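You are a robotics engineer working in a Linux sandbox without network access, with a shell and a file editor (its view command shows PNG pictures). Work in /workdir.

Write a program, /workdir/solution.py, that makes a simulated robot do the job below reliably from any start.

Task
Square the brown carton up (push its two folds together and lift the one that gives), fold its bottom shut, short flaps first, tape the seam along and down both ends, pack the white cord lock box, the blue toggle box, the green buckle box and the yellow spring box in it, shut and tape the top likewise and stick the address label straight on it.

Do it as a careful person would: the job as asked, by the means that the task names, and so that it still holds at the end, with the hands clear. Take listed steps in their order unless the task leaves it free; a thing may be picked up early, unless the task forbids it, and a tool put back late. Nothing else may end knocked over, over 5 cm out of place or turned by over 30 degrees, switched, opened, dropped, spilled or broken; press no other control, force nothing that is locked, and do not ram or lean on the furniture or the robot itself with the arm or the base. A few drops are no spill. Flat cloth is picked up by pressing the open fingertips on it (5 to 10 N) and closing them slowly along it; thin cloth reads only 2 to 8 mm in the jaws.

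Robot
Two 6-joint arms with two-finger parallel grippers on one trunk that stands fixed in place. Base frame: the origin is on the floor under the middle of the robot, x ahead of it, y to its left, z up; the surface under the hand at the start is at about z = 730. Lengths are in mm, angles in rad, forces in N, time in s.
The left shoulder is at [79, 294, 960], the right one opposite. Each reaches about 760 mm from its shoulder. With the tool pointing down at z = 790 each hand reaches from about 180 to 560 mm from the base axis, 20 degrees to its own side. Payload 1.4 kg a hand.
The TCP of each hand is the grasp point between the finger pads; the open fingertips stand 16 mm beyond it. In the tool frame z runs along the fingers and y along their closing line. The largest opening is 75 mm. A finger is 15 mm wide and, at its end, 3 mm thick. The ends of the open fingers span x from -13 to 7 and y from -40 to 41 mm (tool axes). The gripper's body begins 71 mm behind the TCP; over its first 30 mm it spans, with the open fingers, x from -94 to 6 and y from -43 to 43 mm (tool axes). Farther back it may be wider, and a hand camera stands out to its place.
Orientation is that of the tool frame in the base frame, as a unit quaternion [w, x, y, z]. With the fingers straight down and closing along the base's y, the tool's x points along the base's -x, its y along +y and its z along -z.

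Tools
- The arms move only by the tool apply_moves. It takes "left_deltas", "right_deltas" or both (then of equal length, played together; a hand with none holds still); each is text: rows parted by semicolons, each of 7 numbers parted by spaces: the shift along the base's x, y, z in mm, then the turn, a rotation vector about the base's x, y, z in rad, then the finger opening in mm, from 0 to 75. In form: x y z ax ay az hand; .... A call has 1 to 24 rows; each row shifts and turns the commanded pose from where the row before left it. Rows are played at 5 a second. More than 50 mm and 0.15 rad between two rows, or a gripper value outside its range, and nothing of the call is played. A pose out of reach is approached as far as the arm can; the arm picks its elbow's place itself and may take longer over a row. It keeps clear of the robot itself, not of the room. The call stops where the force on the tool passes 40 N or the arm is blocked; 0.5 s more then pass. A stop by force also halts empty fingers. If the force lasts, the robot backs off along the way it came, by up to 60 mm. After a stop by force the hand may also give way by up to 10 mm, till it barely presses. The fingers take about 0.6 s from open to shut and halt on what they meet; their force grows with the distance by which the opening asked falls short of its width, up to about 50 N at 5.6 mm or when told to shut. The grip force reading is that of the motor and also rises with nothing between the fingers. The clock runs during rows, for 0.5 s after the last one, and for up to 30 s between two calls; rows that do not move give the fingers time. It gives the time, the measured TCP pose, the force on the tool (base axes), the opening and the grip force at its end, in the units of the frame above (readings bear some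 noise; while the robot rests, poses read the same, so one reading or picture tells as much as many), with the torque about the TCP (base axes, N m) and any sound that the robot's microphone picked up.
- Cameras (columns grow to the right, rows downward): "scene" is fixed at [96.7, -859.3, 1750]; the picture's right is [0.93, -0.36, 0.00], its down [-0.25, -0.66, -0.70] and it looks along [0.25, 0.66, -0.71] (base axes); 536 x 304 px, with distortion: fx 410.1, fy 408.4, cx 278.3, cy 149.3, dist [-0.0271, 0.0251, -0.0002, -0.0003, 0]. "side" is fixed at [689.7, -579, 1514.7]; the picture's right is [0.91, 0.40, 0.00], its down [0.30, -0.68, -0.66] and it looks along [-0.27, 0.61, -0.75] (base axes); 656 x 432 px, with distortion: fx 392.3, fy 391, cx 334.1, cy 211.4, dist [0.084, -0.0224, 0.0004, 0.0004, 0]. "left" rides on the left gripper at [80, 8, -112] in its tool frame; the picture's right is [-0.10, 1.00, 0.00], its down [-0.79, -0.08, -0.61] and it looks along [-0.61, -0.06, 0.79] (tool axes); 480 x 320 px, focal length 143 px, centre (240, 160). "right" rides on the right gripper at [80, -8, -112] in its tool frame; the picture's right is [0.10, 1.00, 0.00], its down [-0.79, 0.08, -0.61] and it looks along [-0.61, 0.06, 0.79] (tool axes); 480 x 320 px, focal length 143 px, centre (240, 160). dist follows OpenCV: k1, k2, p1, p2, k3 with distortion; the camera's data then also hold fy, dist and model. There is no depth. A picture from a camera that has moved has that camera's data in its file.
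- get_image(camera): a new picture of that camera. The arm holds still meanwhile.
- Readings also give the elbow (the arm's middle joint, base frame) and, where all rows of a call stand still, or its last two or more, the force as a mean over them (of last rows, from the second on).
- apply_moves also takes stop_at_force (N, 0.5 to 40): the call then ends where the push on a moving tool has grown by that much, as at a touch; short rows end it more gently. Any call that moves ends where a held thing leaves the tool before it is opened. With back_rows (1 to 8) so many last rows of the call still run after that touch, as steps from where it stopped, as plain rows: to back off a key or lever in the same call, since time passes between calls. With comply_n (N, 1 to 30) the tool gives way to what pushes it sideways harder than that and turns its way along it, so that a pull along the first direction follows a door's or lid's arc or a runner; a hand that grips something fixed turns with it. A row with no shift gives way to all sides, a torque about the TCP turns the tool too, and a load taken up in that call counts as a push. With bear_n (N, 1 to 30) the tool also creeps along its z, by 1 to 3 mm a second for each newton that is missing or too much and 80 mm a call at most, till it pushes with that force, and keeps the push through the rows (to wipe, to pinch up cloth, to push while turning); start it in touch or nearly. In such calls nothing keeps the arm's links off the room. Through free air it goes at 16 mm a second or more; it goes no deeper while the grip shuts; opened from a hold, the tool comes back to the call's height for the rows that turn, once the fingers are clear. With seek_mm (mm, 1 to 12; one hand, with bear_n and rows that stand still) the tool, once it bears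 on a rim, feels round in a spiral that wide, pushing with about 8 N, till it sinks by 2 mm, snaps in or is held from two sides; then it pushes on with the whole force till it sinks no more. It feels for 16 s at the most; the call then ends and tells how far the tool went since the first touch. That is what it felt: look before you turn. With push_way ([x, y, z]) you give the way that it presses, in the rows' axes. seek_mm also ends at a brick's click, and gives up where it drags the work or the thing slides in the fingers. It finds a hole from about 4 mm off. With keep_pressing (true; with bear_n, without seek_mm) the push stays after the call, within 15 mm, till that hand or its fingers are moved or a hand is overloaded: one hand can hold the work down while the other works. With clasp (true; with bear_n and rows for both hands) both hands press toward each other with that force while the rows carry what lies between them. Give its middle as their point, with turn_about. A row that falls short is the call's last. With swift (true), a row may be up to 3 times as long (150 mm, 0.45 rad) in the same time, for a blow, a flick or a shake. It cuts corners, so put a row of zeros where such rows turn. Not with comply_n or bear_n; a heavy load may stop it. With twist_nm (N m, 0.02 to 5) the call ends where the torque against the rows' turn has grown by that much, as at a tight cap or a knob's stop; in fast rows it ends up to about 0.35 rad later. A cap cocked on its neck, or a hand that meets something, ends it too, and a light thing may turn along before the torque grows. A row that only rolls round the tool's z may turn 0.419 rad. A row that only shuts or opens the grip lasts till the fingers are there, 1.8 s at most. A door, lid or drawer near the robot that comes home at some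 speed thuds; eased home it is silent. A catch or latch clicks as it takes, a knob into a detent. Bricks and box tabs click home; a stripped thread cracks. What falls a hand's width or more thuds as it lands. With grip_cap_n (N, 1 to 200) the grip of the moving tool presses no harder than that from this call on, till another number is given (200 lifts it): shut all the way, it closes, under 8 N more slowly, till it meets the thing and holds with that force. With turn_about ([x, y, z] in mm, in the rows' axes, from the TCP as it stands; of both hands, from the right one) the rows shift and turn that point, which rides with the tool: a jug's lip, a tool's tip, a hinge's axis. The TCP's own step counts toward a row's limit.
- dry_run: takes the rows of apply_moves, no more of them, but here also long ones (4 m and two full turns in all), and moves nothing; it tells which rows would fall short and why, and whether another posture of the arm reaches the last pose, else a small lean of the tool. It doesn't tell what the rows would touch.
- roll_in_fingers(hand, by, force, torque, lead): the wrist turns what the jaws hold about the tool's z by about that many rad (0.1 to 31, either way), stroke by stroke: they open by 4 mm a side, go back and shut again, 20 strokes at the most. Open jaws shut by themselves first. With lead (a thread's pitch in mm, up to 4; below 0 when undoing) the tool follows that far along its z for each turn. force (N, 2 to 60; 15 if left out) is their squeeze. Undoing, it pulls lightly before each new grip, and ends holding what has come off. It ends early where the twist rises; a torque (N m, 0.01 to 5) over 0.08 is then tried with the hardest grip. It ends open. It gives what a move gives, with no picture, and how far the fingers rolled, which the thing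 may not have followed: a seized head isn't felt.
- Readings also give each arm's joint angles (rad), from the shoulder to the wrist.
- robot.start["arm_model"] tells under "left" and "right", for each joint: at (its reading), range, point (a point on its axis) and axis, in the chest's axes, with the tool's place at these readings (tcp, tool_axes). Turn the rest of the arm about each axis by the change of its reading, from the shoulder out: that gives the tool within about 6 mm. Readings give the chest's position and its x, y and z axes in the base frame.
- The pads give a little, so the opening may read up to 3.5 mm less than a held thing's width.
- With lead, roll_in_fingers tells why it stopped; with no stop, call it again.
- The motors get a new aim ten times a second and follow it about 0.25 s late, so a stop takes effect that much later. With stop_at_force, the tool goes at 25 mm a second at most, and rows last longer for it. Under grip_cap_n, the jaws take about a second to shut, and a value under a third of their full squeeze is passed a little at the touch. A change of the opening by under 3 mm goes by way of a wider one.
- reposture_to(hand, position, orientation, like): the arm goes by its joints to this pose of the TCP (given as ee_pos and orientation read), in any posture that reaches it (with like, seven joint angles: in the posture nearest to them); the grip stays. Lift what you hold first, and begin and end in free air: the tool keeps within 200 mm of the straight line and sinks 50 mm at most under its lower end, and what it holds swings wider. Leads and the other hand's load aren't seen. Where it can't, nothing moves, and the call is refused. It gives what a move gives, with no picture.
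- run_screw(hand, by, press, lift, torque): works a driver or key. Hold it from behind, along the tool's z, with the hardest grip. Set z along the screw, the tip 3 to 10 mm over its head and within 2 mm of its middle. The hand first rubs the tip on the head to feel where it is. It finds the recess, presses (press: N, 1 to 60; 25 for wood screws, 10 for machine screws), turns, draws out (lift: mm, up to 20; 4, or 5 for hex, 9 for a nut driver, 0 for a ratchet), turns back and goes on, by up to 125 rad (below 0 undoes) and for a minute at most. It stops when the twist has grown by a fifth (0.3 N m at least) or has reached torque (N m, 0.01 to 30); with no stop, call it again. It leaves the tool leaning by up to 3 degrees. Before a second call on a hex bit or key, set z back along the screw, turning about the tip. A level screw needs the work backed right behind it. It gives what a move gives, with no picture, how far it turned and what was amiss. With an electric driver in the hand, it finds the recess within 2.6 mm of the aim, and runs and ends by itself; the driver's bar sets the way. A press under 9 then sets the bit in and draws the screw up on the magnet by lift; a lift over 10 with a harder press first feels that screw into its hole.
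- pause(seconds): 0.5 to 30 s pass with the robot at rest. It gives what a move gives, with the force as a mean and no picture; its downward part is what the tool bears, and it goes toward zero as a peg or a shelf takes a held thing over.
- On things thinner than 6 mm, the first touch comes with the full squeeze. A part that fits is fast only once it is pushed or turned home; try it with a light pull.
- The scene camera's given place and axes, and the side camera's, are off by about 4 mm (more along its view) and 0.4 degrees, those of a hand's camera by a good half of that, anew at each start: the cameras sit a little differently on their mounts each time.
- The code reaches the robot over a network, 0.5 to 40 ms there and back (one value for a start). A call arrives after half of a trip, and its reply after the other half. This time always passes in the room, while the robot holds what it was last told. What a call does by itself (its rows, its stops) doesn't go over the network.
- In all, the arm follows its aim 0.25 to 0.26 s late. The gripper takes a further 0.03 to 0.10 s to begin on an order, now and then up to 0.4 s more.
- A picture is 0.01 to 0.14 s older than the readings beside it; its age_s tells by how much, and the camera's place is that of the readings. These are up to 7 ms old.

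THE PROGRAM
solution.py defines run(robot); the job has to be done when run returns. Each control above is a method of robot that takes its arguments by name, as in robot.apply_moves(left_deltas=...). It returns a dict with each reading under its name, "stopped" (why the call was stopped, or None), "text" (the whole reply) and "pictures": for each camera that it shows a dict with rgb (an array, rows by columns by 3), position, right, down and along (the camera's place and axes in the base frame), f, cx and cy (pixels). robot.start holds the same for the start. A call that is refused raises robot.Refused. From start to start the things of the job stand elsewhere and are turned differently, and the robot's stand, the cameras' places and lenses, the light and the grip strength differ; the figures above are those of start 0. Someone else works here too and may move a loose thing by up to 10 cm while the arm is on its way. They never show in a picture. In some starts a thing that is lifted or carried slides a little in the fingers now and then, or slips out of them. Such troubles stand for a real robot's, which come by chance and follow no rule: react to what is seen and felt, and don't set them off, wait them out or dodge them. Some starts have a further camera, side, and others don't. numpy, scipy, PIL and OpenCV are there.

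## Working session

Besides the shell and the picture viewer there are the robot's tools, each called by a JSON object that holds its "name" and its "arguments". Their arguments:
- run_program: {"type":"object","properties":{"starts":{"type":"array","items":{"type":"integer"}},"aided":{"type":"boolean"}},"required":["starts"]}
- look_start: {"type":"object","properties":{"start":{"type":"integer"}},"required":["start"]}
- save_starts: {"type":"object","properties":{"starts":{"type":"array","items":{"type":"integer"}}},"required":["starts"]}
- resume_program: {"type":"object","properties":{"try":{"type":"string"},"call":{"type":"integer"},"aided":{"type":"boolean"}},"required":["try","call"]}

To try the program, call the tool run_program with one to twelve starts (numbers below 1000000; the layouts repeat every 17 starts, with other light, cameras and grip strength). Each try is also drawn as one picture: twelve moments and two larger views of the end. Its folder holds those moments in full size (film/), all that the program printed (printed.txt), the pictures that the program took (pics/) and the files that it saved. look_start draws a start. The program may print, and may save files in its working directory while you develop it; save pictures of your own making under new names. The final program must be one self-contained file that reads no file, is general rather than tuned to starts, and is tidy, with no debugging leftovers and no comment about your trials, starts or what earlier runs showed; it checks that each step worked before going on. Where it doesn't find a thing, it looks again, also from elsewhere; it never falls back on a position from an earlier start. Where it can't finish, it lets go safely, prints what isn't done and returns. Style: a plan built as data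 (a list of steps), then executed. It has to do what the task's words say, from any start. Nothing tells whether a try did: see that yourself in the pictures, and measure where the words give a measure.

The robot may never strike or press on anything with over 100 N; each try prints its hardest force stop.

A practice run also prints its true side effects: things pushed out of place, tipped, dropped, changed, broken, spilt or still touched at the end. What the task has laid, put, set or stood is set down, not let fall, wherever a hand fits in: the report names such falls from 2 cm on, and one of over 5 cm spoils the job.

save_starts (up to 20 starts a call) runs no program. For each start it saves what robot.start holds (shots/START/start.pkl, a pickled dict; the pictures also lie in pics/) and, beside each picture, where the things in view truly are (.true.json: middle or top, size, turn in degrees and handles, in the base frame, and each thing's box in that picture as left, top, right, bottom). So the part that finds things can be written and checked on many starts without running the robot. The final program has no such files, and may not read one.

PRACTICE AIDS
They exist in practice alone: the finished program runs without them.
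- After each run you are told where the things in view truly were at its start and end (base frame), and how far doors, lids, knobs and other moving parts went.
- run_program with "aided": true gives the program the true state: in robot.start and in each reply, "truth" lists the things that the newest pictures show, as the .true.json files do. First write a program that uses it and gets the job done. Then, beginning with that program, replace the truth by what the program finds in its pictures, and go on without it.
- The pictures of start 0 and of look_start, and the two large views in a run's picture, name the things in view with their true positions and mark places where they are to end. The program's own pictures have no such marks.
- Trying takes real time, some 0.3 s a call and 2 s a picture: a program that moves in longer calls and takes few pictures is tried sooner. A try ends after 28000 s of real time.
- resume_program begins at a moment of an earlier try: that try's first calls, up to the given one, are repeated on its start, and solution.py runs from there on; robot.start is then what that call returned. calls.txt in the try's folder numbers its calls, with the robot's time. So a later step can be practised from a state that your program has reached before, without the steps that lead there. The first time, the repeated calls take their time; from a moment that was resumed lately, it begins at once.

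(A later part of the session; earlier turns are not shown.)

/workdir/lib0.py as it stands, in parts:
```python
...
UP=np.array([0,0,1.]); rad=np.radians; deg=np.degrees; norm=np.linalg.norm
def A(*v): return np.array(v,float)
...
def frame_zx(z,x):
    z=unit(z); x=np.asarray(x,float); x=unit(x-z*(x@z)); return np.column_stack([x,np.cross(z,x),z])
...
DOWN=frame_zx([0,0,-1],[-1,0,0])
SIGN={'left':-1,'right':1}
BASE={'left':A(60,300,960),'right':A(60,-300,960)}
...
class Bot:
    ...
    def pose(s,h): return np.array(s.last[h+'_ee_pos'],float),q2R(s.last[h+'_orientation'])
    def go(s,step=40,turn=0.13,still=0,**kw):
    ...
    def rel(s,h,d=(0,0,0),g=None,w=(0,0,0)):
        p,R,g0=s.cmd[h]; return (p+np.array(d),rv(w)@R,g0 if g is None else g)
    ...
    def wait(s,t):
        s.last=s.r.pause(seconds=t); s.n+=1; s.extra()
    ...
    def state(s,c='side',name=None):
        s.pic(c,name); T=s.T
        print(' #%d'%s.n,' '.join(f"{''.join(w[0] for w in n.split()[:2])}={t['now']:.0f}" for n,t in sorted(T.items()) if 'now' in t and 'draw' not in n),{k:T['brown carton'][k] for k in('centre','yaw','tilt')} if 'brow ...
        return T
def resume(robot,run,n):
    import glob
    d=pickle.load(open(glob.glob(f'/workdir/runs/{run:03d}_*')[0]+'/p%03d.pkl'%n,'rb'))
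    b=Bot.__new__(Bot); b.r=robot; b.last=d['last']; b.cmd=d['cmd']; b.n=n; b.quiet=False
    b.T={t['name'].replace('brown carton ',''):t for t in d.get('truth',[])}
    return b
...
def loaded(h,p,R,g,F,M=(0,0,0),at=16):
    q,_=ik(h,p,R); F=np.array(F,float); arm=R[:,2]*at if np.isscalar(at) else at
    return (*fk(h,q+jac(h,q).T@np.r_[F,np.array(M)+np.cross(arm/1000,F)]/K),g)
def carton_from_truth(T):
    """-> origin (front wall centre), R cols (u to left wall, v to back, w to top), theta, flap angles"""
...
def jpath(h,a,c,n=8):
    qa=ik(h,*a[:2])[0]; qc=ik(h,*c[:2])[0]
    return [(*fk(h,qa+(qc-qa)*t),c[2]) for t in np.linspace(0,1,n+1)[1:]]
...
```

```bash
cd /workdir
cat > solution.py <<'E'
import sys,os
sys.path.insert(0,'/workdir')
from lib0 import *
def run(robot):
    b=resume(robot,33,84); b.quiet=True
    tip=lambda p,R,g=0:(p-R[:,2]*16,R,g)
    T=lambda h:b.pose(h)[0]+b.pose(h)[1][:,2]*16
    H={'right':A(*b.T['front bottom flap']['pivot']),'left':A(*b.T['back bottom flap']['pivot'])}
    u=carton_from_truth(b.T)[1][:,0]; f=np.cross(u,UP); N={'right':f,'left':-f}; c=(H['left']+H['right'])/2
    def at(h,a,r=58,al=45):
        n=N[h]; ph=135 if h=='right' else 160; d=f*np.sin(rad(ph))+UP*np.cos(rad(ph))
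        R=frame_zx(u*SIGN[h]*np.cos(rad(al))+d*np.sin(rad(al)),np.cross(u,d))
        return tip(H[h]-u*SIGN[h]*5+r*(UP*np.cos(rad(a))+n*np.sin(rad(a))),R)
    both=lambda L,r=58,**k:b.go(**{h:[at(h,a,r) for a in L] for h in BASE},step=10,**k)
    b.go(**{h:b.rel(h,UP*50) for h in BASE})
    both([-15],105); both([-25]); b.state()
    for L in ([0,15,30],[45,60],[75,90]):
        both(L); print(T('right'),b.last['right_wrist_force'],T('left'),b.last['left_wrist_force'],end=''); b.state()
    b.go(**{h:loaded(h,*at(h,90),-UP*8) for h in BASE},step=8); b.state()
    b.wait(30); both([75,60,45,30]); b.go(**{h:b.rel(h,UP*40-u*SIGN[h]*60) for h in BASE}); b.state()
    b.go(right=jpath('right',b.cmd['right'],([380,-440,900],DOWN,75)))
    c=(A(*b.T['front bottom flap']['pivot'])+b.T['back bottom flap']['pivot'])/2; u=b.C[1][:,0]
    R=frame_zx(-u-UP,u-UP); P=c+u*50
    b.go(left=jpath('left',b.cmd['left'],tip(P+UP*70,R,75))); b.state('left')
    b.go(left=tip(P+UP*25,R,75),step=8); b.go(left=loaded('left',*tip(P,R,70),-UP*8),step=8); print(b.last['left_wrist_force'],end=''); b.state()
    b.go(left=loaded('left',*tip(P,R,70),-UP*18),step=8); print(b.last['left_wrist_force'],end=''); b.state(); b.state('left')
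E
```

```text
(no output)
```

{"name": "resume_program", "arguments": {"try": "033_start4", "call": 84, "aided": true}}

```text
start 4: the program ran to its end; ended at 178 s after 25 calls; force stops 0; side effects: pk carton left bottom is still touched; pk carton back bottom is still touched; picture: runs/034_start4/film.png
truly, at the start (base frame, mm): white cord lock box middle [525.0, 378.0, 748.0], turned 149.0 degrees; brown carton inside top [408.0, 23.0, 808.0], turned -90.0 degrees; blue toggle box middle [325.0, 371.0, 748.0], turned -108.0 degrees; green buckle box middle [616.0, 167.0, 748.0], turned -173.0 degrees; yellow spring box middle [493.0, 209.0, 748.0], turned 143.0 degrees; address label middle [643.0, -357.0, 805.0], turned -90.0 degrees; brown carton back bottom flap middle [364.0, -127.0, 741.0], turned to 0.0 degrees (shut 90.0, open 0.0); brown carton left bottom flap middle [368.0, 58.0, 738.0], turned to 0.0 degrees (shut 90.0, open 0.0); brown carton front bottom flap middle [364.0, 23.0, 732.0], turned to 0.0 degrees (shut 90.0, open 0.0); brown carton right bottom flap middle [368.0, -162.0, 734.0], turned to -0.0 degrees (shut 90.0, open 0.0); brown carton left wall middle [448.0, 58.0, 738.0], turned to 2.0 degrees (shut 90.0, open 0.0); brown carton back wall middle [448.0, -127.0, 741.0], turned to 178.0 degrees (shut 90.0, open 0.0); brown carton right wall middle [448.0, -162.0, 734.0], turned to 2.0 degrees (shut 90.0, open 0.0); brown carton left top flap middle [528.0, 58.0, 738.0], turned to 0.0 degrees (shut 90.0, open 0.0); brown carton front top flap middle [532.0, 23.0, 732.0], turned to 0.0 degrees (shut 90.0, open 0.0); brown carton back top flap middle [532.0, -127.0, 741.0], turned to 0.0 degrees (shut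 90.0, open 0.0)
truly, at the end (base frame, mm): brown carton middle [445.0, -4.0, 852.0], turned -92.0 degrees; white cord lock box middle [525.0, 378.0, 748.0], turned 149.0 degrees; brown carton inside top [522.0, -7.0, 891.0], turned -92.0 degrees; blue toggle box middle [325.0, 371.0, 748.0], turned -108.0 degrees; green buckle box middle [616.0, 167.0, 748.0], turned -173.0 degrees; yellow spring box middle [491.0, 217.0, 748.0], turned 145.0 degrees; address label middle [643.0, -357.0, 805.0], turned -90.0 degrees; brown carton left bottom flap middle [523.0, 80.0, 862.0], turned to 144.8 degrees (shut 90.0, open 0.0); brown carton left wall middle [525.0, 102.0, 851.0], turned to 87.2 degrees (shut 90.0, open 0.0); brown carton left top flap middle [525.0, 101.0, 772.0], turned to 0.9 degrees (shut 90.0, open 0.0); brown carton front top flap middle [445.0, -4.0, 768.0], turned to 0.8 degrees (shut 90.0, open 0.0); brown carton back wall middle [598.0, -16.0, 851.0], turned to 92.8 degrees (shut 90.0, open 0.0); brown carton front bottom flap middle [445.0, -4.0, 935.0], turned to 0.5 degrees (shut 90.0, open 0.0); brown carton back top flap middle [598.0, -16.0, 768.0], turned to 0.2 degrees (shut 90.0, open 0.0); brown carton right bottom flap middle [521.0, -85.0, 901.0], turned to 77.6 degrees (shut 90.0, open 0.0); brown carton back bottom flap middle [599.0, -16.0, 935.0], turned to -1.3 degrees (shut 90.0, open 0.0)
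truly, parts that move: brown carton back bottom flap turns from 90 (shut) to 0 (open) degrees: 0 at the start, -1.5 to 0 on the way, -1.3 at the end; brown carton left bottom flap turns from 90 (shut) to 0 (open) degrees: 0 at the start, 0 to 145 on the way, 144.8 at the end; brown carton front bottom flap turns from 90 (shut) to 0 (open) degrees: 0 at the start, -1.8 to 1.6 on the way, 0.5 at the end; brown carton right bottom flap turns from 90 (shut) to 0 (open) degrees: -0 at the start, -0 to 129.6 on the way, 77.6 at the end; brown carton left wall turns from 90 (shut) to 0 (open) degrees: 2 at the start, 2 to 98.4 on the way, 87.2 at the end; brown carton back wall turns from 90 (shut) to 0 (open) degrees: 178 at the start, 81.6 to 178 on the way, 92.8 at the end; brown carton right wall turns from 90 (shut) to 0 (open) degrees: 2 at the start, 2 to 98.4 on the way, 87.4 at the end; brown carton left top flap turns from 90 (shut) to 0 (open) degrees: 0 at the start, 0 to 1 on the way, 0.9 at the end
4.8   -46.01 1009.06] [0.37 1.03 0.37 1.29 0.87 0.34] -0.02
  !! left hand out of reach, approached as far as the arm can: row 13 (row 13: the arm can't take that pose from this posture; short by 9.0 mm and 0.017 rad)
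UNREACH left 0 1 9 [552.18 -45.55 960.2 ] [0.37 1.1  0.24 1.33 0.86 0.35] -0.04
  !! left hand out of reach, approached as far as the arm can: row 2 (row 2: the arm can't take that pose from this posture; short by 10.0 mm and 0.017 rad)
 #88 th=91 fb=-1 bt=1 bb=-1 lb=78 rb=78 mid [453. -47. 851.] u [0.18 0.98 0.  ] w [ 0.  0. -1.] 
UNREACH left 0 1 6 [528.04 -41.26 965.64] [0.38 1.05 0.37 1.23 0.87 0.34] -0.02
UNREACH left 1 1 2 [513.26 -38.64 963.66] [0.44 1.04 0.54 1.01 0.9  0.31] -0.0
[398.16 -44.64 944.93] [-1.5, -0.7, -0.4] [502.54 -47.53 936.84] [4.2, -0.6, 1.0] #90 th=87 bt=1 bb=-2 lt=1 lb=78 rb=78 mid [481. -47. 851.] u [0.26 0.97 0.  ] w [ 0.  0. -1.] 
[419.48 -47.36 926.03] [-1.3, -0.5, -0.4] [480.52 -44.61 915.42] [2.5, -1.8, 0.0] #92 th=88 fb=2 bb=-1 lt=1 lb=78 rb=78 mid [504. -48. 851.] u [0.22 0.98 0.  ] w [-0.  0. -1.] 
[433.99 -44.47 909.93] [-2.4, -0.6, 1.6] [477.71 -44.75 893.82] [2.8, -0.8, 0.7] #94 th=88 fb=1 bb=-1 lt=1 lb=80 rb=78 mid [520. -47. 851.] u [0.14 0.99 0.  ] w [ 0.  0. -1.] 
 #96 th=88 fb=2 bb=-1 lt=1 lb=85 rb=78 mid [520. -46. 851.] u [0.13 0.99 0.  ] w [-0.  0. -1.] 
 #100 th=87 bb=-1 lt=1 lb=81 rb=78 mid [519. -44. 851.] u [0.11 0.99 0.  ] w [ 0.  0. -1.] 
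UNREACH left 3 1 2 [510.66  26.82 981.49] [ 0.36  0.96  0.52  1.27  0.84 -0.41] -0.0
UNREACH left 4 1 2 [511.52  26.66 978.4 ] [ 0.37  0.99  0.46  1.32  0.83 -0.58] -0.01
UNREACH left 5 1 2 [512.35  25.82 975.75] [ 0.37  1.02  0.4   1.38  0.83 -0.75] -0.02
UNREACH left 6 1 2 [512.99  24.25 973.56] [ 0.38  1.06  0.34  1.44  0.83 -0.92] -0.03
UNREACH left 7 1 2 [513.26  21.92 971.83] [ 0.39  1.09  0.28  1.49  0.83 -1.09] -0.03
 #103 th=87 bb=-1 lt=1 lb=81 rb=78 mid [519. -44. 851.] u [0.11 0.99 0.  ] w [ 0.  0. -1.] 
UNREACH left 0 1 6 [525.26  16.93 933.37] [ 0.39  1.06  0.36  1.45  0.82 -1.18] -0.03
UNREACH left 0 1 9 [513.54  33.76 866.69] [ 0.39  1.05  0.53  1.3   0.83 -1.18] -0.0
[1.3, -0.8, 1.7] #106 th=88 bt=1 bb=-1 lt=1 lb=120 rb=78 mid [525. -20. 851.] u [0.06 1.   0.  ] w [-0.  0. -1.] 
  !! the left forearm leant on something, up to 6 N
[-2.6, -0.4, 0.0] #108 th=87 ft=1 bb=-1 lt=1 lb=145 rb=78 mid [522. -10. 851.] u [0.03 1.   0.  ] w [-0.  0. -1.] 
 #109 th=87 ft=1 bb=-1 lt=1 lb=145 rb=78 mid [521. -10. 851.] u [0.03 1.   0.  ] w [-0.  0. -1.]
```

```bash
cd /workdir; ls
```

```text
__pycache__
lib0.py
pics
runs
shots
solution.py
start0
tools
v
```

```bash
cd /workdir; cat lib0.py; echo ------; cat solution.py; ls runs
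```

```text
import numpy as np, cv2, pickle
from scipy.spatial.transform import Rotation as Rot
np.set_printoptions(precision=2, suppress=True, linewidth=200)
UP=np.array([0,0,1.]); rad=np.radians; deg=np.degrees; norm=np.linalg.norm
def A(*v): return np.array(v,float)
def unit(v):
    v=np.asarray(v,float); return v/np.linalg.norm(v)
def q2R(q): return Rot.from_quat([q[1],q[2],q[3],q[0]]).as_matrix()
def rv(v): return Rot.from_rotvec(np.asarray(v,float)).as_matrix()
def lg(R): return Rot.from_matrix(R).as_rotvec()
def hd(a): return A(np.cos(rad(a)),np.sin(rad(a)),0)
def frame_zx(z,x):
    z=unit(z); x=np.asarray(x,float); x=unit(x-z*(x@z)); return np.column_stack([x,np.cross(z,x),z])
def frame_zy(z,y):
    z=unit(z); y=np.asarray(y,float); y=unit(y-z*(y@z)); return np.column_stack([np.cross(y,z),y,z])
DOWN=frame_zx([0,0,-1],[-1,0,0])
SIGN={'left':-1,'right':1}
BASE={'left':A(60,300,960),'right':A(60,-300,960)}
LO=A(-2.583,-1.536,0.035,-1.536,0.035,-2.059); HI=A(3.019,2.059,3.054,1.536,3.107,2.059)
def Ry(a): c,s=np.cos(a),np.sin(a); return np.array([[c,0,s],[0,1,0],[-s,0,c]])
def Rz(a): c,s=np.cos(a),np.sin(a); return np.array([[c,-s,0],[s,c,0],[0,0,1]])
def Rx(a): c,s=np.cos(a),np.sin(a); return np.array([[1,0,0],[0,c,-s],[0,s,c]])
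def fk(h,q,full=False):
    s=SIGN[h]; R=Rz(s*q[0]); P=[BASE[h]]; ax=[s*UP]
    p=BASE[h]+R@A(20,0,0); P.append(p); ax.append(R[:,1]); R=R@Ry(q[1])
    p=p+R@A(0,0,264); P.append(p); ax.append(R[:,1]); R=R@Ry(q[2])
    p=p+R@A(-60,0,245); P.append(p); ax.append(R[:,1]); R=R@Ry(q[3])
    p=p+R@A(0,0,74); P.append(p); ax.append(s*R[:,0]); R=R@Rx(s*(q[4]-np.pi/2))
    P.append(p); ax.append(s*R[:,2]); R=R@Rz(s*q[5]); p=p+R@A(44,0,166.4)
    return (p,R,np.array(P),np.array(ax)) if full else (p,R)
def ik(h,p,R):
    s=SIGN[h]; w=p-R@A(44,0,166.4)-BASE[h]; az=np.arctan2(w[1],w[0]); M=Rz(-az)@R
    b=np.arcsin(np.clip(-M[1,2],-1,1)); ph=np.arctan2(M[0,2],M[2,2]); c=np.arctan2(M[1,0],M[1,1])
    if ph<-.5: ph+=2*np.pi
    r=np.hypot(w[0],w[1])-20-74*np.sin(ph); z=w[2]-74*np.cos(ph); d=np.hypot(r,z); L=np.hypot(245,60)
    ce=(d*d-264**2-L*L)/(2*264*L); e=np.arccos(np.clip(ce,-1,1))
    q2=np.arctan2(r,z)-np.arctan2(L*np.sin(e),264+L*np.cos(e)); q3=e+np.arctan2(60,245)
    q=A(s*az,q2,q3,ph-q2-q3,s*b+np.pi/2,s*c)
    m=min((q-LO).min(),(HI-q).min(),(264+L-d)/200+.03)-.06
    return q,m
def joints(r,h): return np.delete(np.array(r[h+'_joint angles']),2)
def proj(c,P):
    P=np.asarray(P,float)-c['position']; x=P@c['right']; y=P@c['down']; z=np.maximum(P@c['along'],1); x=x/z; y=y/z
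    if 'dist' in c:
        k1,k2,p1,p2,k3=c['dist']; r=x*x+y*y; k=1+k1*r+k2*r*r
        x,y=x*k+2*p1*x*y+p2*(r+2*x*x),y*k+p1*(r+2*y*y)+2*p2*x*y
    return np.stack([c['f']*x+c['cx'],c.get('fy',c['f'])*y+c['cy']],-1)
class Bot:
    def __init__(s,robot,cmd=None):
        s.r=robot; s.last=robot.start; s.n=0; s.quiet=False
        if 'left_ee_pos' not in s.last: s.last=robot.pause(seconds=.5)
        s.cmd=cmd or {h:[*s.pose(h),75. if s.last[h+'_gripper_force']<5 and s.last[h+'_finger_gap']>70 else 0.] for h in('left','right')}
    def pose(s,h): return np.array(s.last[h+'_ee_pos'],float),q2R(s.last[h+'_orientation'])
    def go(s,step=40,turn=0.13,still=0,**kw):
        T={h:kw.pop(h) for h in('left','right') if h in kw}
        T={h:(w if isinstance(w,list) else [w]) for h,w in T.items()}
        rows={h:[] for h in T}; N=max(len(w) for w in T.values()); cur={h:list(s.cmd[h]) for h in T}
        for i in range(N):
            n=1
            for h,w in T.items():
                p,R,g=w[min(i,len(w)-1)]
                n=max(n,norm(np.array(p)-cur[h][0])/step,norm(lg(R@cur[h][1].T))/turn)
            n=int(np.ceil(n-1e-6))
            for h,w in T.items():
                p,R,g=w[min(i,len(w)-1)]
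                d=np.r_[(np.array(p)-cur[h][0])/n,lg(R@cur[h][1].T)/n,g]
                for k in range(1,n+1):
                    q,m=ik(h,cur[h][0]+d[:3]*k,rv(d[3:6]*k)@cur[h][1])
                    if m<0: print('UNREACH',h,i,k,n,p,q,round(m,2)); break
                rows[h]+=[d]*n; cur[h]=[np.array(p,float),R,g]
        old={h:list(s.cmd[h]) for h in T}
        for h in T: rows[h]+=[np.r_[np.zeros(6),cur[h][2]]]*still; s.cmd[h]=cur[h]; n=len(rows[h])
        for k in range(0,n,24):
            s.last=s.r.apply_moves(**{h+'_deltas':'; '.join(' '.join('%.5f'%v for v in r) for r in rows[h][k:k+24]) for h in rows},**kw); s.n+=1
            s.extra()
            if 'out of reach' in s.last['text']:
                for h in T: s.cmd[h][:2]=s.pose(h)
                break
            if s.last['stopped']:
                for h in T:
                    if "row's line" in s.last['stopped']:
                        j=k+int(s.last['stopped'].split('row ')[1].split()[0])-1; p,R,g=old[h]
                        for d in rows[h][:j]: p=p+d[:3]; R=rv(d[3:6])@R
                        d=rows[h][j]; t=(s.pose(h)[0]-p)@d[:3]/max(d[:3]@d[:3],1e-9)
                        s.cmd[h][:2]=p+t*d[:3],rv(np.clip(t,0,1)*d[3:6])@R
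                    else: s.cmd[h][:2]=s.pose(h)
                break
        for h in T: s.show(h)
        return s.last
    def extra(s):
        for l in s.last['text'].split('\n'):
            if not l.startswith(('left_','right_','chest','t:')) and 'joints allow' not in l and 'stops so far' not in l: print('  !!',l.replace('the force on the tool changed by as much as was asked','TOUCH').replace("the commanded pose now lies on the row's line, as far along as the tool got",'line'))
    def jump(s,h,p,R):
        q=Rot.from_matrix(R).as_quat(); s.last=s.r.reposture_to(hand=h,position=[float(v) for v in p],orientation=[float(q[i]) for i in(3,0,1,2)]); s.n+=1
        s.cmd[h][:2]=np.array(p,float),R; s.extra(); s.show(h)
    def rel(s,h,d=(0,0,0),g=None,w=(0,0,0)):
        p,R,g0=s.cmd[h]; return (p+np.array(d),rv(w)@R,g0 if g is None else g)
    def show(s,h):
        if s.quiet: return
        p,R=s.pose(h)
        print(' #%d t%.1f'%(s.n,s.last['t']),h[0],'p',p,'err',(p-s.cmd[h][0]).round(1),deg(lg(R@s.cmd[h][1].T)).round(1),'F',s.last[h+'_wrist_force'],'gap',s.last[h+'_finger_gap'])
    def wait(s,t):
        s.last=s.r.pause(seconds=t); s.n+=1; s.extra()
    def pic(s,c,name=None):
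        r=s.r.get_image(camera=c); s.n+=1; r['last']=s.last if 'arm_model' not in s.last else {k:v for k,v in s.last.items() if k!='pictures'}; r['cmd']=s.cmd
        pickle.dump(r,open(f'{name or "p%03d"%s.n}.pkl','wb'))
        s.T={t['name'].replace('brown carton ',''):t for t in r.get('truth',[])}
        return r
    def state(s,c='side',name=None):
        s.pic(c,name); T=s.T
        print(' #%d'%s.n,' '.join(f"{''.join(w[0] for w in n.split()[:2])}={t['now']:.0f}" for n,t in sorted(T.items()) if 'now' in t and 'draw' not in n),{k:T['brown carton'][k] for k in('centre','yaw','tilt')} if 'brown carton' in T else '')
        return T
def resume(robot,run,n):
    import glob
    d=pickle.load(open(glob.glob(f'/workdir/runs/{run:03d}_*')[0]+'/p%03d.pkl'%n,'rb'))
    b=Bot.__new__(Bot); b.r=robot; b.last=d['last']; b.cmd=d['cmd']; b.n=n; b.quiet=False
    b.T={t['name'].replace('brown carton ',''):t for t in d.get('truth',[])}
    return b
def jac(h,q):
    p,R,P,ax=fk(h,q,True); return np.vstack([np.cross(ax,p-P).T/1000,ax.T])
K=A(80,80,80,10,10,10)
def loaded(h,p,R,g,F,M=(0,0,0),at=16):
    q,_=ik(h,p,R); F=np.array(F,float); arm=R[:,2]*at if np.isscalar(at) else at
    return (*fk(h,q+jac(h,q).T@np.r_[F,np.array(M)+np.cross(arm/1000,F)]/K),g)
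def carton_from_truth(T):
    """-> origin (front wall centre), R cols (u to left wall, v to back, w to top), theta, flap angles"""
    th=next((T[n]['now'] for n in('left wall','right wall') if n in T),None)
    if th is None: th=180-T['back wall']['now'] if 'back wall' in T else 90
    c,s=np.cos(rad(th)),np.sin(rad(th)); d=A(-c,s,0); n=A(s,c,0)
    W={'front':(A(0,0,0),A(0,1,0),45.5),'back':(A(0,3.5,0)+150*d,A(0,-1,0),45.5),'left':(A(110,1.75,0)+75*d+1.75*n,-n,42),'right':(A(-110,1.75,0)+75*d-1.75*n,n,42)}
    X=[];Y=[];VX=[];VY=[];fl={}
    if 'brown carton' in T: X.append(A(0,0,0)); Y.append(T['brown carton']['centre'])
    for k,(p,inn,hh) in W.items():
        if k+' wall' in T: X.append(p); Y.append(T[k+' wall']['centre'])
        for e,sg in(('top',1),('bottom',-1)):
            t=T.get(f'{k} {e} flap')
            if t:
                a=rad(t['now']); fl[k[0]+e[0]]=t['now']; w=A(0,0,sg)
                X+=[p+w*hh,p+w*hh+38*(w*np.cos(a)+inn*np.sin(a))]; Y+=[t['pivot'],t['centre']]
                VX.append(np.cross(w,inn)*100); VY.append(A(*t['axis'])*100)
    X=np.array(X);Y=np.array(Y,float)
    R=Rot.align_vectors(np.vstack([Y-Y.mean(0)]+VY),np.vstack([X-X.mean(0)]+VX))[0].as_matrix()
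    o=Y.mean(0)-R@X.mean(0)
    return o,R,th,fl,np.abs(X@R.T+o-Y).max()
def _state(s,c='side',name=None):
    s.pic(c,name); T=s.T
    try: o,R,th,fl,e=s.C=carton_from_truth(T)
    except Exception as ex: print(' #%d no carton'%s.n); return T
    print(' #%d th=%.0f'%(s.n,th),' '.join(f'{k}={v:.0f}' for k,v in fl.items() if abs(v)>.5),'mid',(o+R@A(-75*np.cos(rad(th)),1.75+75*np.sin(rad(th)),0)).round(),'u',R[:,0],'w',R[:,2],'e%.1f'%e if e>2 else '')
    return T
Bot.state=_state
def rectify(c,o,ex,ey,w,h,s=2):
    """picture of plane through o, w x h mm, s px/mm; ex to the right, ey up"""
    X,Y=np.meshgrid((np.arange(int(w*s))/s-w/2),(h/2-np.arange(int(h*s))/s))
    u=proj(c,np.array(o)+X[...,None]*ex+Y[...,None]*ey).astype(np.float32)
    return cv2.remap(c['rgb'][:,:,::-1],u[...,0],u[...,1],cv2.INTER_CUBIC)
def grid(im,w,h,s=2,st=20):
    im=im.copy()
    for x in range(-int(w/2)//st*st,int(w/2),st):
        for y in range(-int(h/2)//st*st,int(h/2),st):
            cv2.circle(im,(int((x+w/2)*s),int((h/2-y)*s)),2 if x%100==0 or y%100==0 else 1,(0,255,0),-1)
    return im
def jpath(h,a,c,n=8):
    qa=ik(h,*a[:2])[0]; qc=ik(h,*c[:2])[0]
    return [(*fk(h,qa+(qc-qa)*t),c[2]) for t in np.linspace(0,1,n+1)[1:]]
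def gun_at(P,t,beta,F=(0,0,0),roller=A(-209,-34,0)):
    gx=-UP*np.cos(rad(beta))+t*np.sin(rad(beta)); R=frame_zx(np.cross(t,UP),-gx); arm=R@roller; f=A(*F); W=UP*4.5
    return loaded('right',P-arm,R,0,f+W,M=np.cross(arm/1000,f)+np.cross(R@A(-.09,.015,0),W),at=0)
def ikv(h,p,R):
    s=SIGN[h]; w=p-R@A(44,0,166.4)-BASE[h]; az=np.arctan2(w[...,1],w[...,0]); ca,sa=np.cos(az)[...,None],np.sin(az)[...,None]
    M0=ca*R[...,0,:]+sa*R[...,1,:]; M1=-sa*R[...,0,:]+ca*R[...,1,:]
    b=np.arcsin(np.clip(-M1[...,2],-1,1)); ph=np.arctan2(M0[...,2],R[...,2,2]); c=np.arctan2(M1[...,0],M1[...,1])
    ph=np.where(ph<-.5,ph+2*np.pi,ph)
    r=np.hypot(w[...,0],w[...,1])-20-74*np.sin(ph); z=w[...,2]-74*np.cos(ph); d=np.hypot(r,z); L=np.hypot(245,60)
    e=np.arccos(np.clip((d*d-264**2-L*L)/(2*264*L),-1,1))
    q2=np.arctan2(r,z)-np.arctan2(L*np.sin(e),264+L*np.cos(e)); q3=e+np.arctan2(60,245)
    q=np.stack([s*az,q2,q3,ph-q2-q3,s*b+np.pi/2,s*c],-1)
    return q,np.minimum(np.minimum(q-LO,HI-q).min(-1),(264+L-d)/200+.03)-.06
def gun_grip(gam,gx=-68):
    """tool pose in gun frame"""
    return A(gx,-17,0),frame_zy(A(np.sin(rad(gam)),0,-np.cos(rad(gam))),A(0,1,0))
def gun_R(t,beta):
    gx=-UP*np.cos(rad(beta))+t*np.sin(rad(beta)); return frame_zx(np.cross(UP,t),gx)
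ROLLER=A(141,-51,0)
def gun_rev(P,t,beta,F=(0,0,0),roller=A(209,34,0)):
    """reversed grip: head along tool +x"""
    gx=-UP*np.cos(rad(beta))+t*np.sin(rad(beta)); R=frame_zx(np.cross(t,UP),gx); arm=R@roller; f=A(*F); W=UP*4.5
    return loaded('right',P-arm,R,0,f+W,M=np.cross(arm/1000,f)+np.cross(R@A(roller[0]-119,-15,0)/1000,W),at=0)
def tilt(az,a,x=None):
    """tool pointing toward azimuth az, a deg off straight down"""
    z=hd(az)*np.sin(rad(a))-UP*np.cos(rad(a)); return frame_zx(z,-hd(az)-UP if x is None else x)
def gun_from_truth(g,G0):
    from scipy.optimize import least_squares
    c=A(*g['centre']); hh=A(*g['handles'][0])-c
    def res(w):
        G=rv(w)@G0; t=deg(np.arccos(abs(G[2,2]))) if g['tilt']<=90 else deg(np.arccos(G[2,2]))
        return np.r_[G@A(-93,-17,0)-hh,1.5*(t-g['tilt']),90*(G[:,0]@hd(g['yaw']+90)),w*1.]
    return c,rv(least_squares(res,np.zeros(3)).x)@G0
class Gun:
    def __init__(s,b,h='right'): s.b=b; s.h=h; s.XR=np.diag([1.,-1,-1])
    def see(s,cam='side',update=True):
        b=s.b; b.pic(cam); p,R=b.pose(s.h); s.c,s.G=gun_from_truth(b.T['red tape gun'],R@s.XR)
        if update: s.XR=R.T@s.G; s.Xp=R.T@(s.c-p)
        s.roller=s.c+s.G@ROLLER
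    def at(s,P,t,beta,F=(0,0,0)):
        G=gun_R(t,beta); c=P-G@ROLLER; R=G@s.XR.T; p=c-R@s.Xp; f=A(*F); W=UP*4.5
        return loaded(s.h,p,R,0,f+W,M=np.cross((P-p)/1000,f)+np.cross((c+G@A(22,0,0)-p)/1000,W),at=0)
------
import sys,os
sys.path.insert(0,'/workdir')
from lib0 import *
def run(robot):
    b=resume(robot,33,84); b.quiet=True
    tip=lambda p,R,g=0:(p-R[:,2]*16,R,g)
    T=lambda h:b.pose(h)[0]+b.pose(h)[1][:,2]*16
    H={'right':A(*b.T['front bottom flap']['pivot']),'left':A(*b.T['back bottom flap']['pivot'])}
    u=carton_from_truth(b.T)[1][:,0]; f=np.cross(u,UP); N={'right':f,'left':-f}; c=(H['left']+H['right'])/2
    def at(h,a,r=58,al=45):
        n=N[h]; ph=135 if h=='right' else 160; d=f*np.sin(rad(ph))+UP*np.cos(rad(ph))
        R=frame_zx(u*SIGN[h]*np.cos(rad(al))+d*np.sin(rad(al)),np.cross(u,d))
        return tip(H[h]-u*SIGN[h]*5+r*(UP*np.cos(rad(a))+n*np.sin(rad(a))),R)
    both=lambda L,r=58,**k:b.go(**{h:[at(h,a,r) for a in L] for h in BASE},step=10,**k)
    b.go(**{h:b.rel(h,UP*50) for h in BASE})
    both([-15],105); both([-25]); b.state()
    for L in ([0,15,30],[45,60],[75,90]):
        both(L); print(T('right'),b.last['right_wrist_force'],T('left'),b.last['left_wrist_force'],end=''); b.state()
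    b.go(**{h:loaded(h,*at(h,90),-UP*8) for h in BASE},step=8); b.state()
    b.wait(30); both([75,60,45,30]); b.go(**{h:b.rel(h,UP*40-u*SIGN[h]*60) for h in BASE}); b.state()
    b.go(right=jpath('right',b.cmd['right'],([380,-440,900],DOWN,75)))
    c=(A(*b.T['front bottom flap']['pivot'])+b.T['back bottom flap']['pivot'])/2; u=b.C[1][:,0]
    R=frame_zx(-u-UP,u-UP); P=c+u*50
    b.go(left=jpath('left',b.cmd['left'],tip(P+UP*70,R,75))); b.state('left')
    b.go(left=tip(P+UP*25,R,75),step=8); b.go(left=loaded('left',*tip(P,R,70),-UP*8),step=8); print(b.last['left_wrist_force'],end=''); b.state()
    b.go(left=loaded('left',*tip(P,R,70),-UP*18),step=8); print(b.last['left_wrist_force'],end=''); b.state(); b.state('left')
002_start8
003_start15
004_start15
005_start0
006_start4
007_start1
008_start1
009_start1
010_start1
011_start4
012_start4
013_start4
014_start4
015_start4
016_start6
017_start4
019_start4
020_start4
021_start4
022_start4
023_start4
024_start4
025_start1
026_start4
027_start4
028_start4
029_start4
030_start4
031_start4
032_start4
033_start4
034_start4
```

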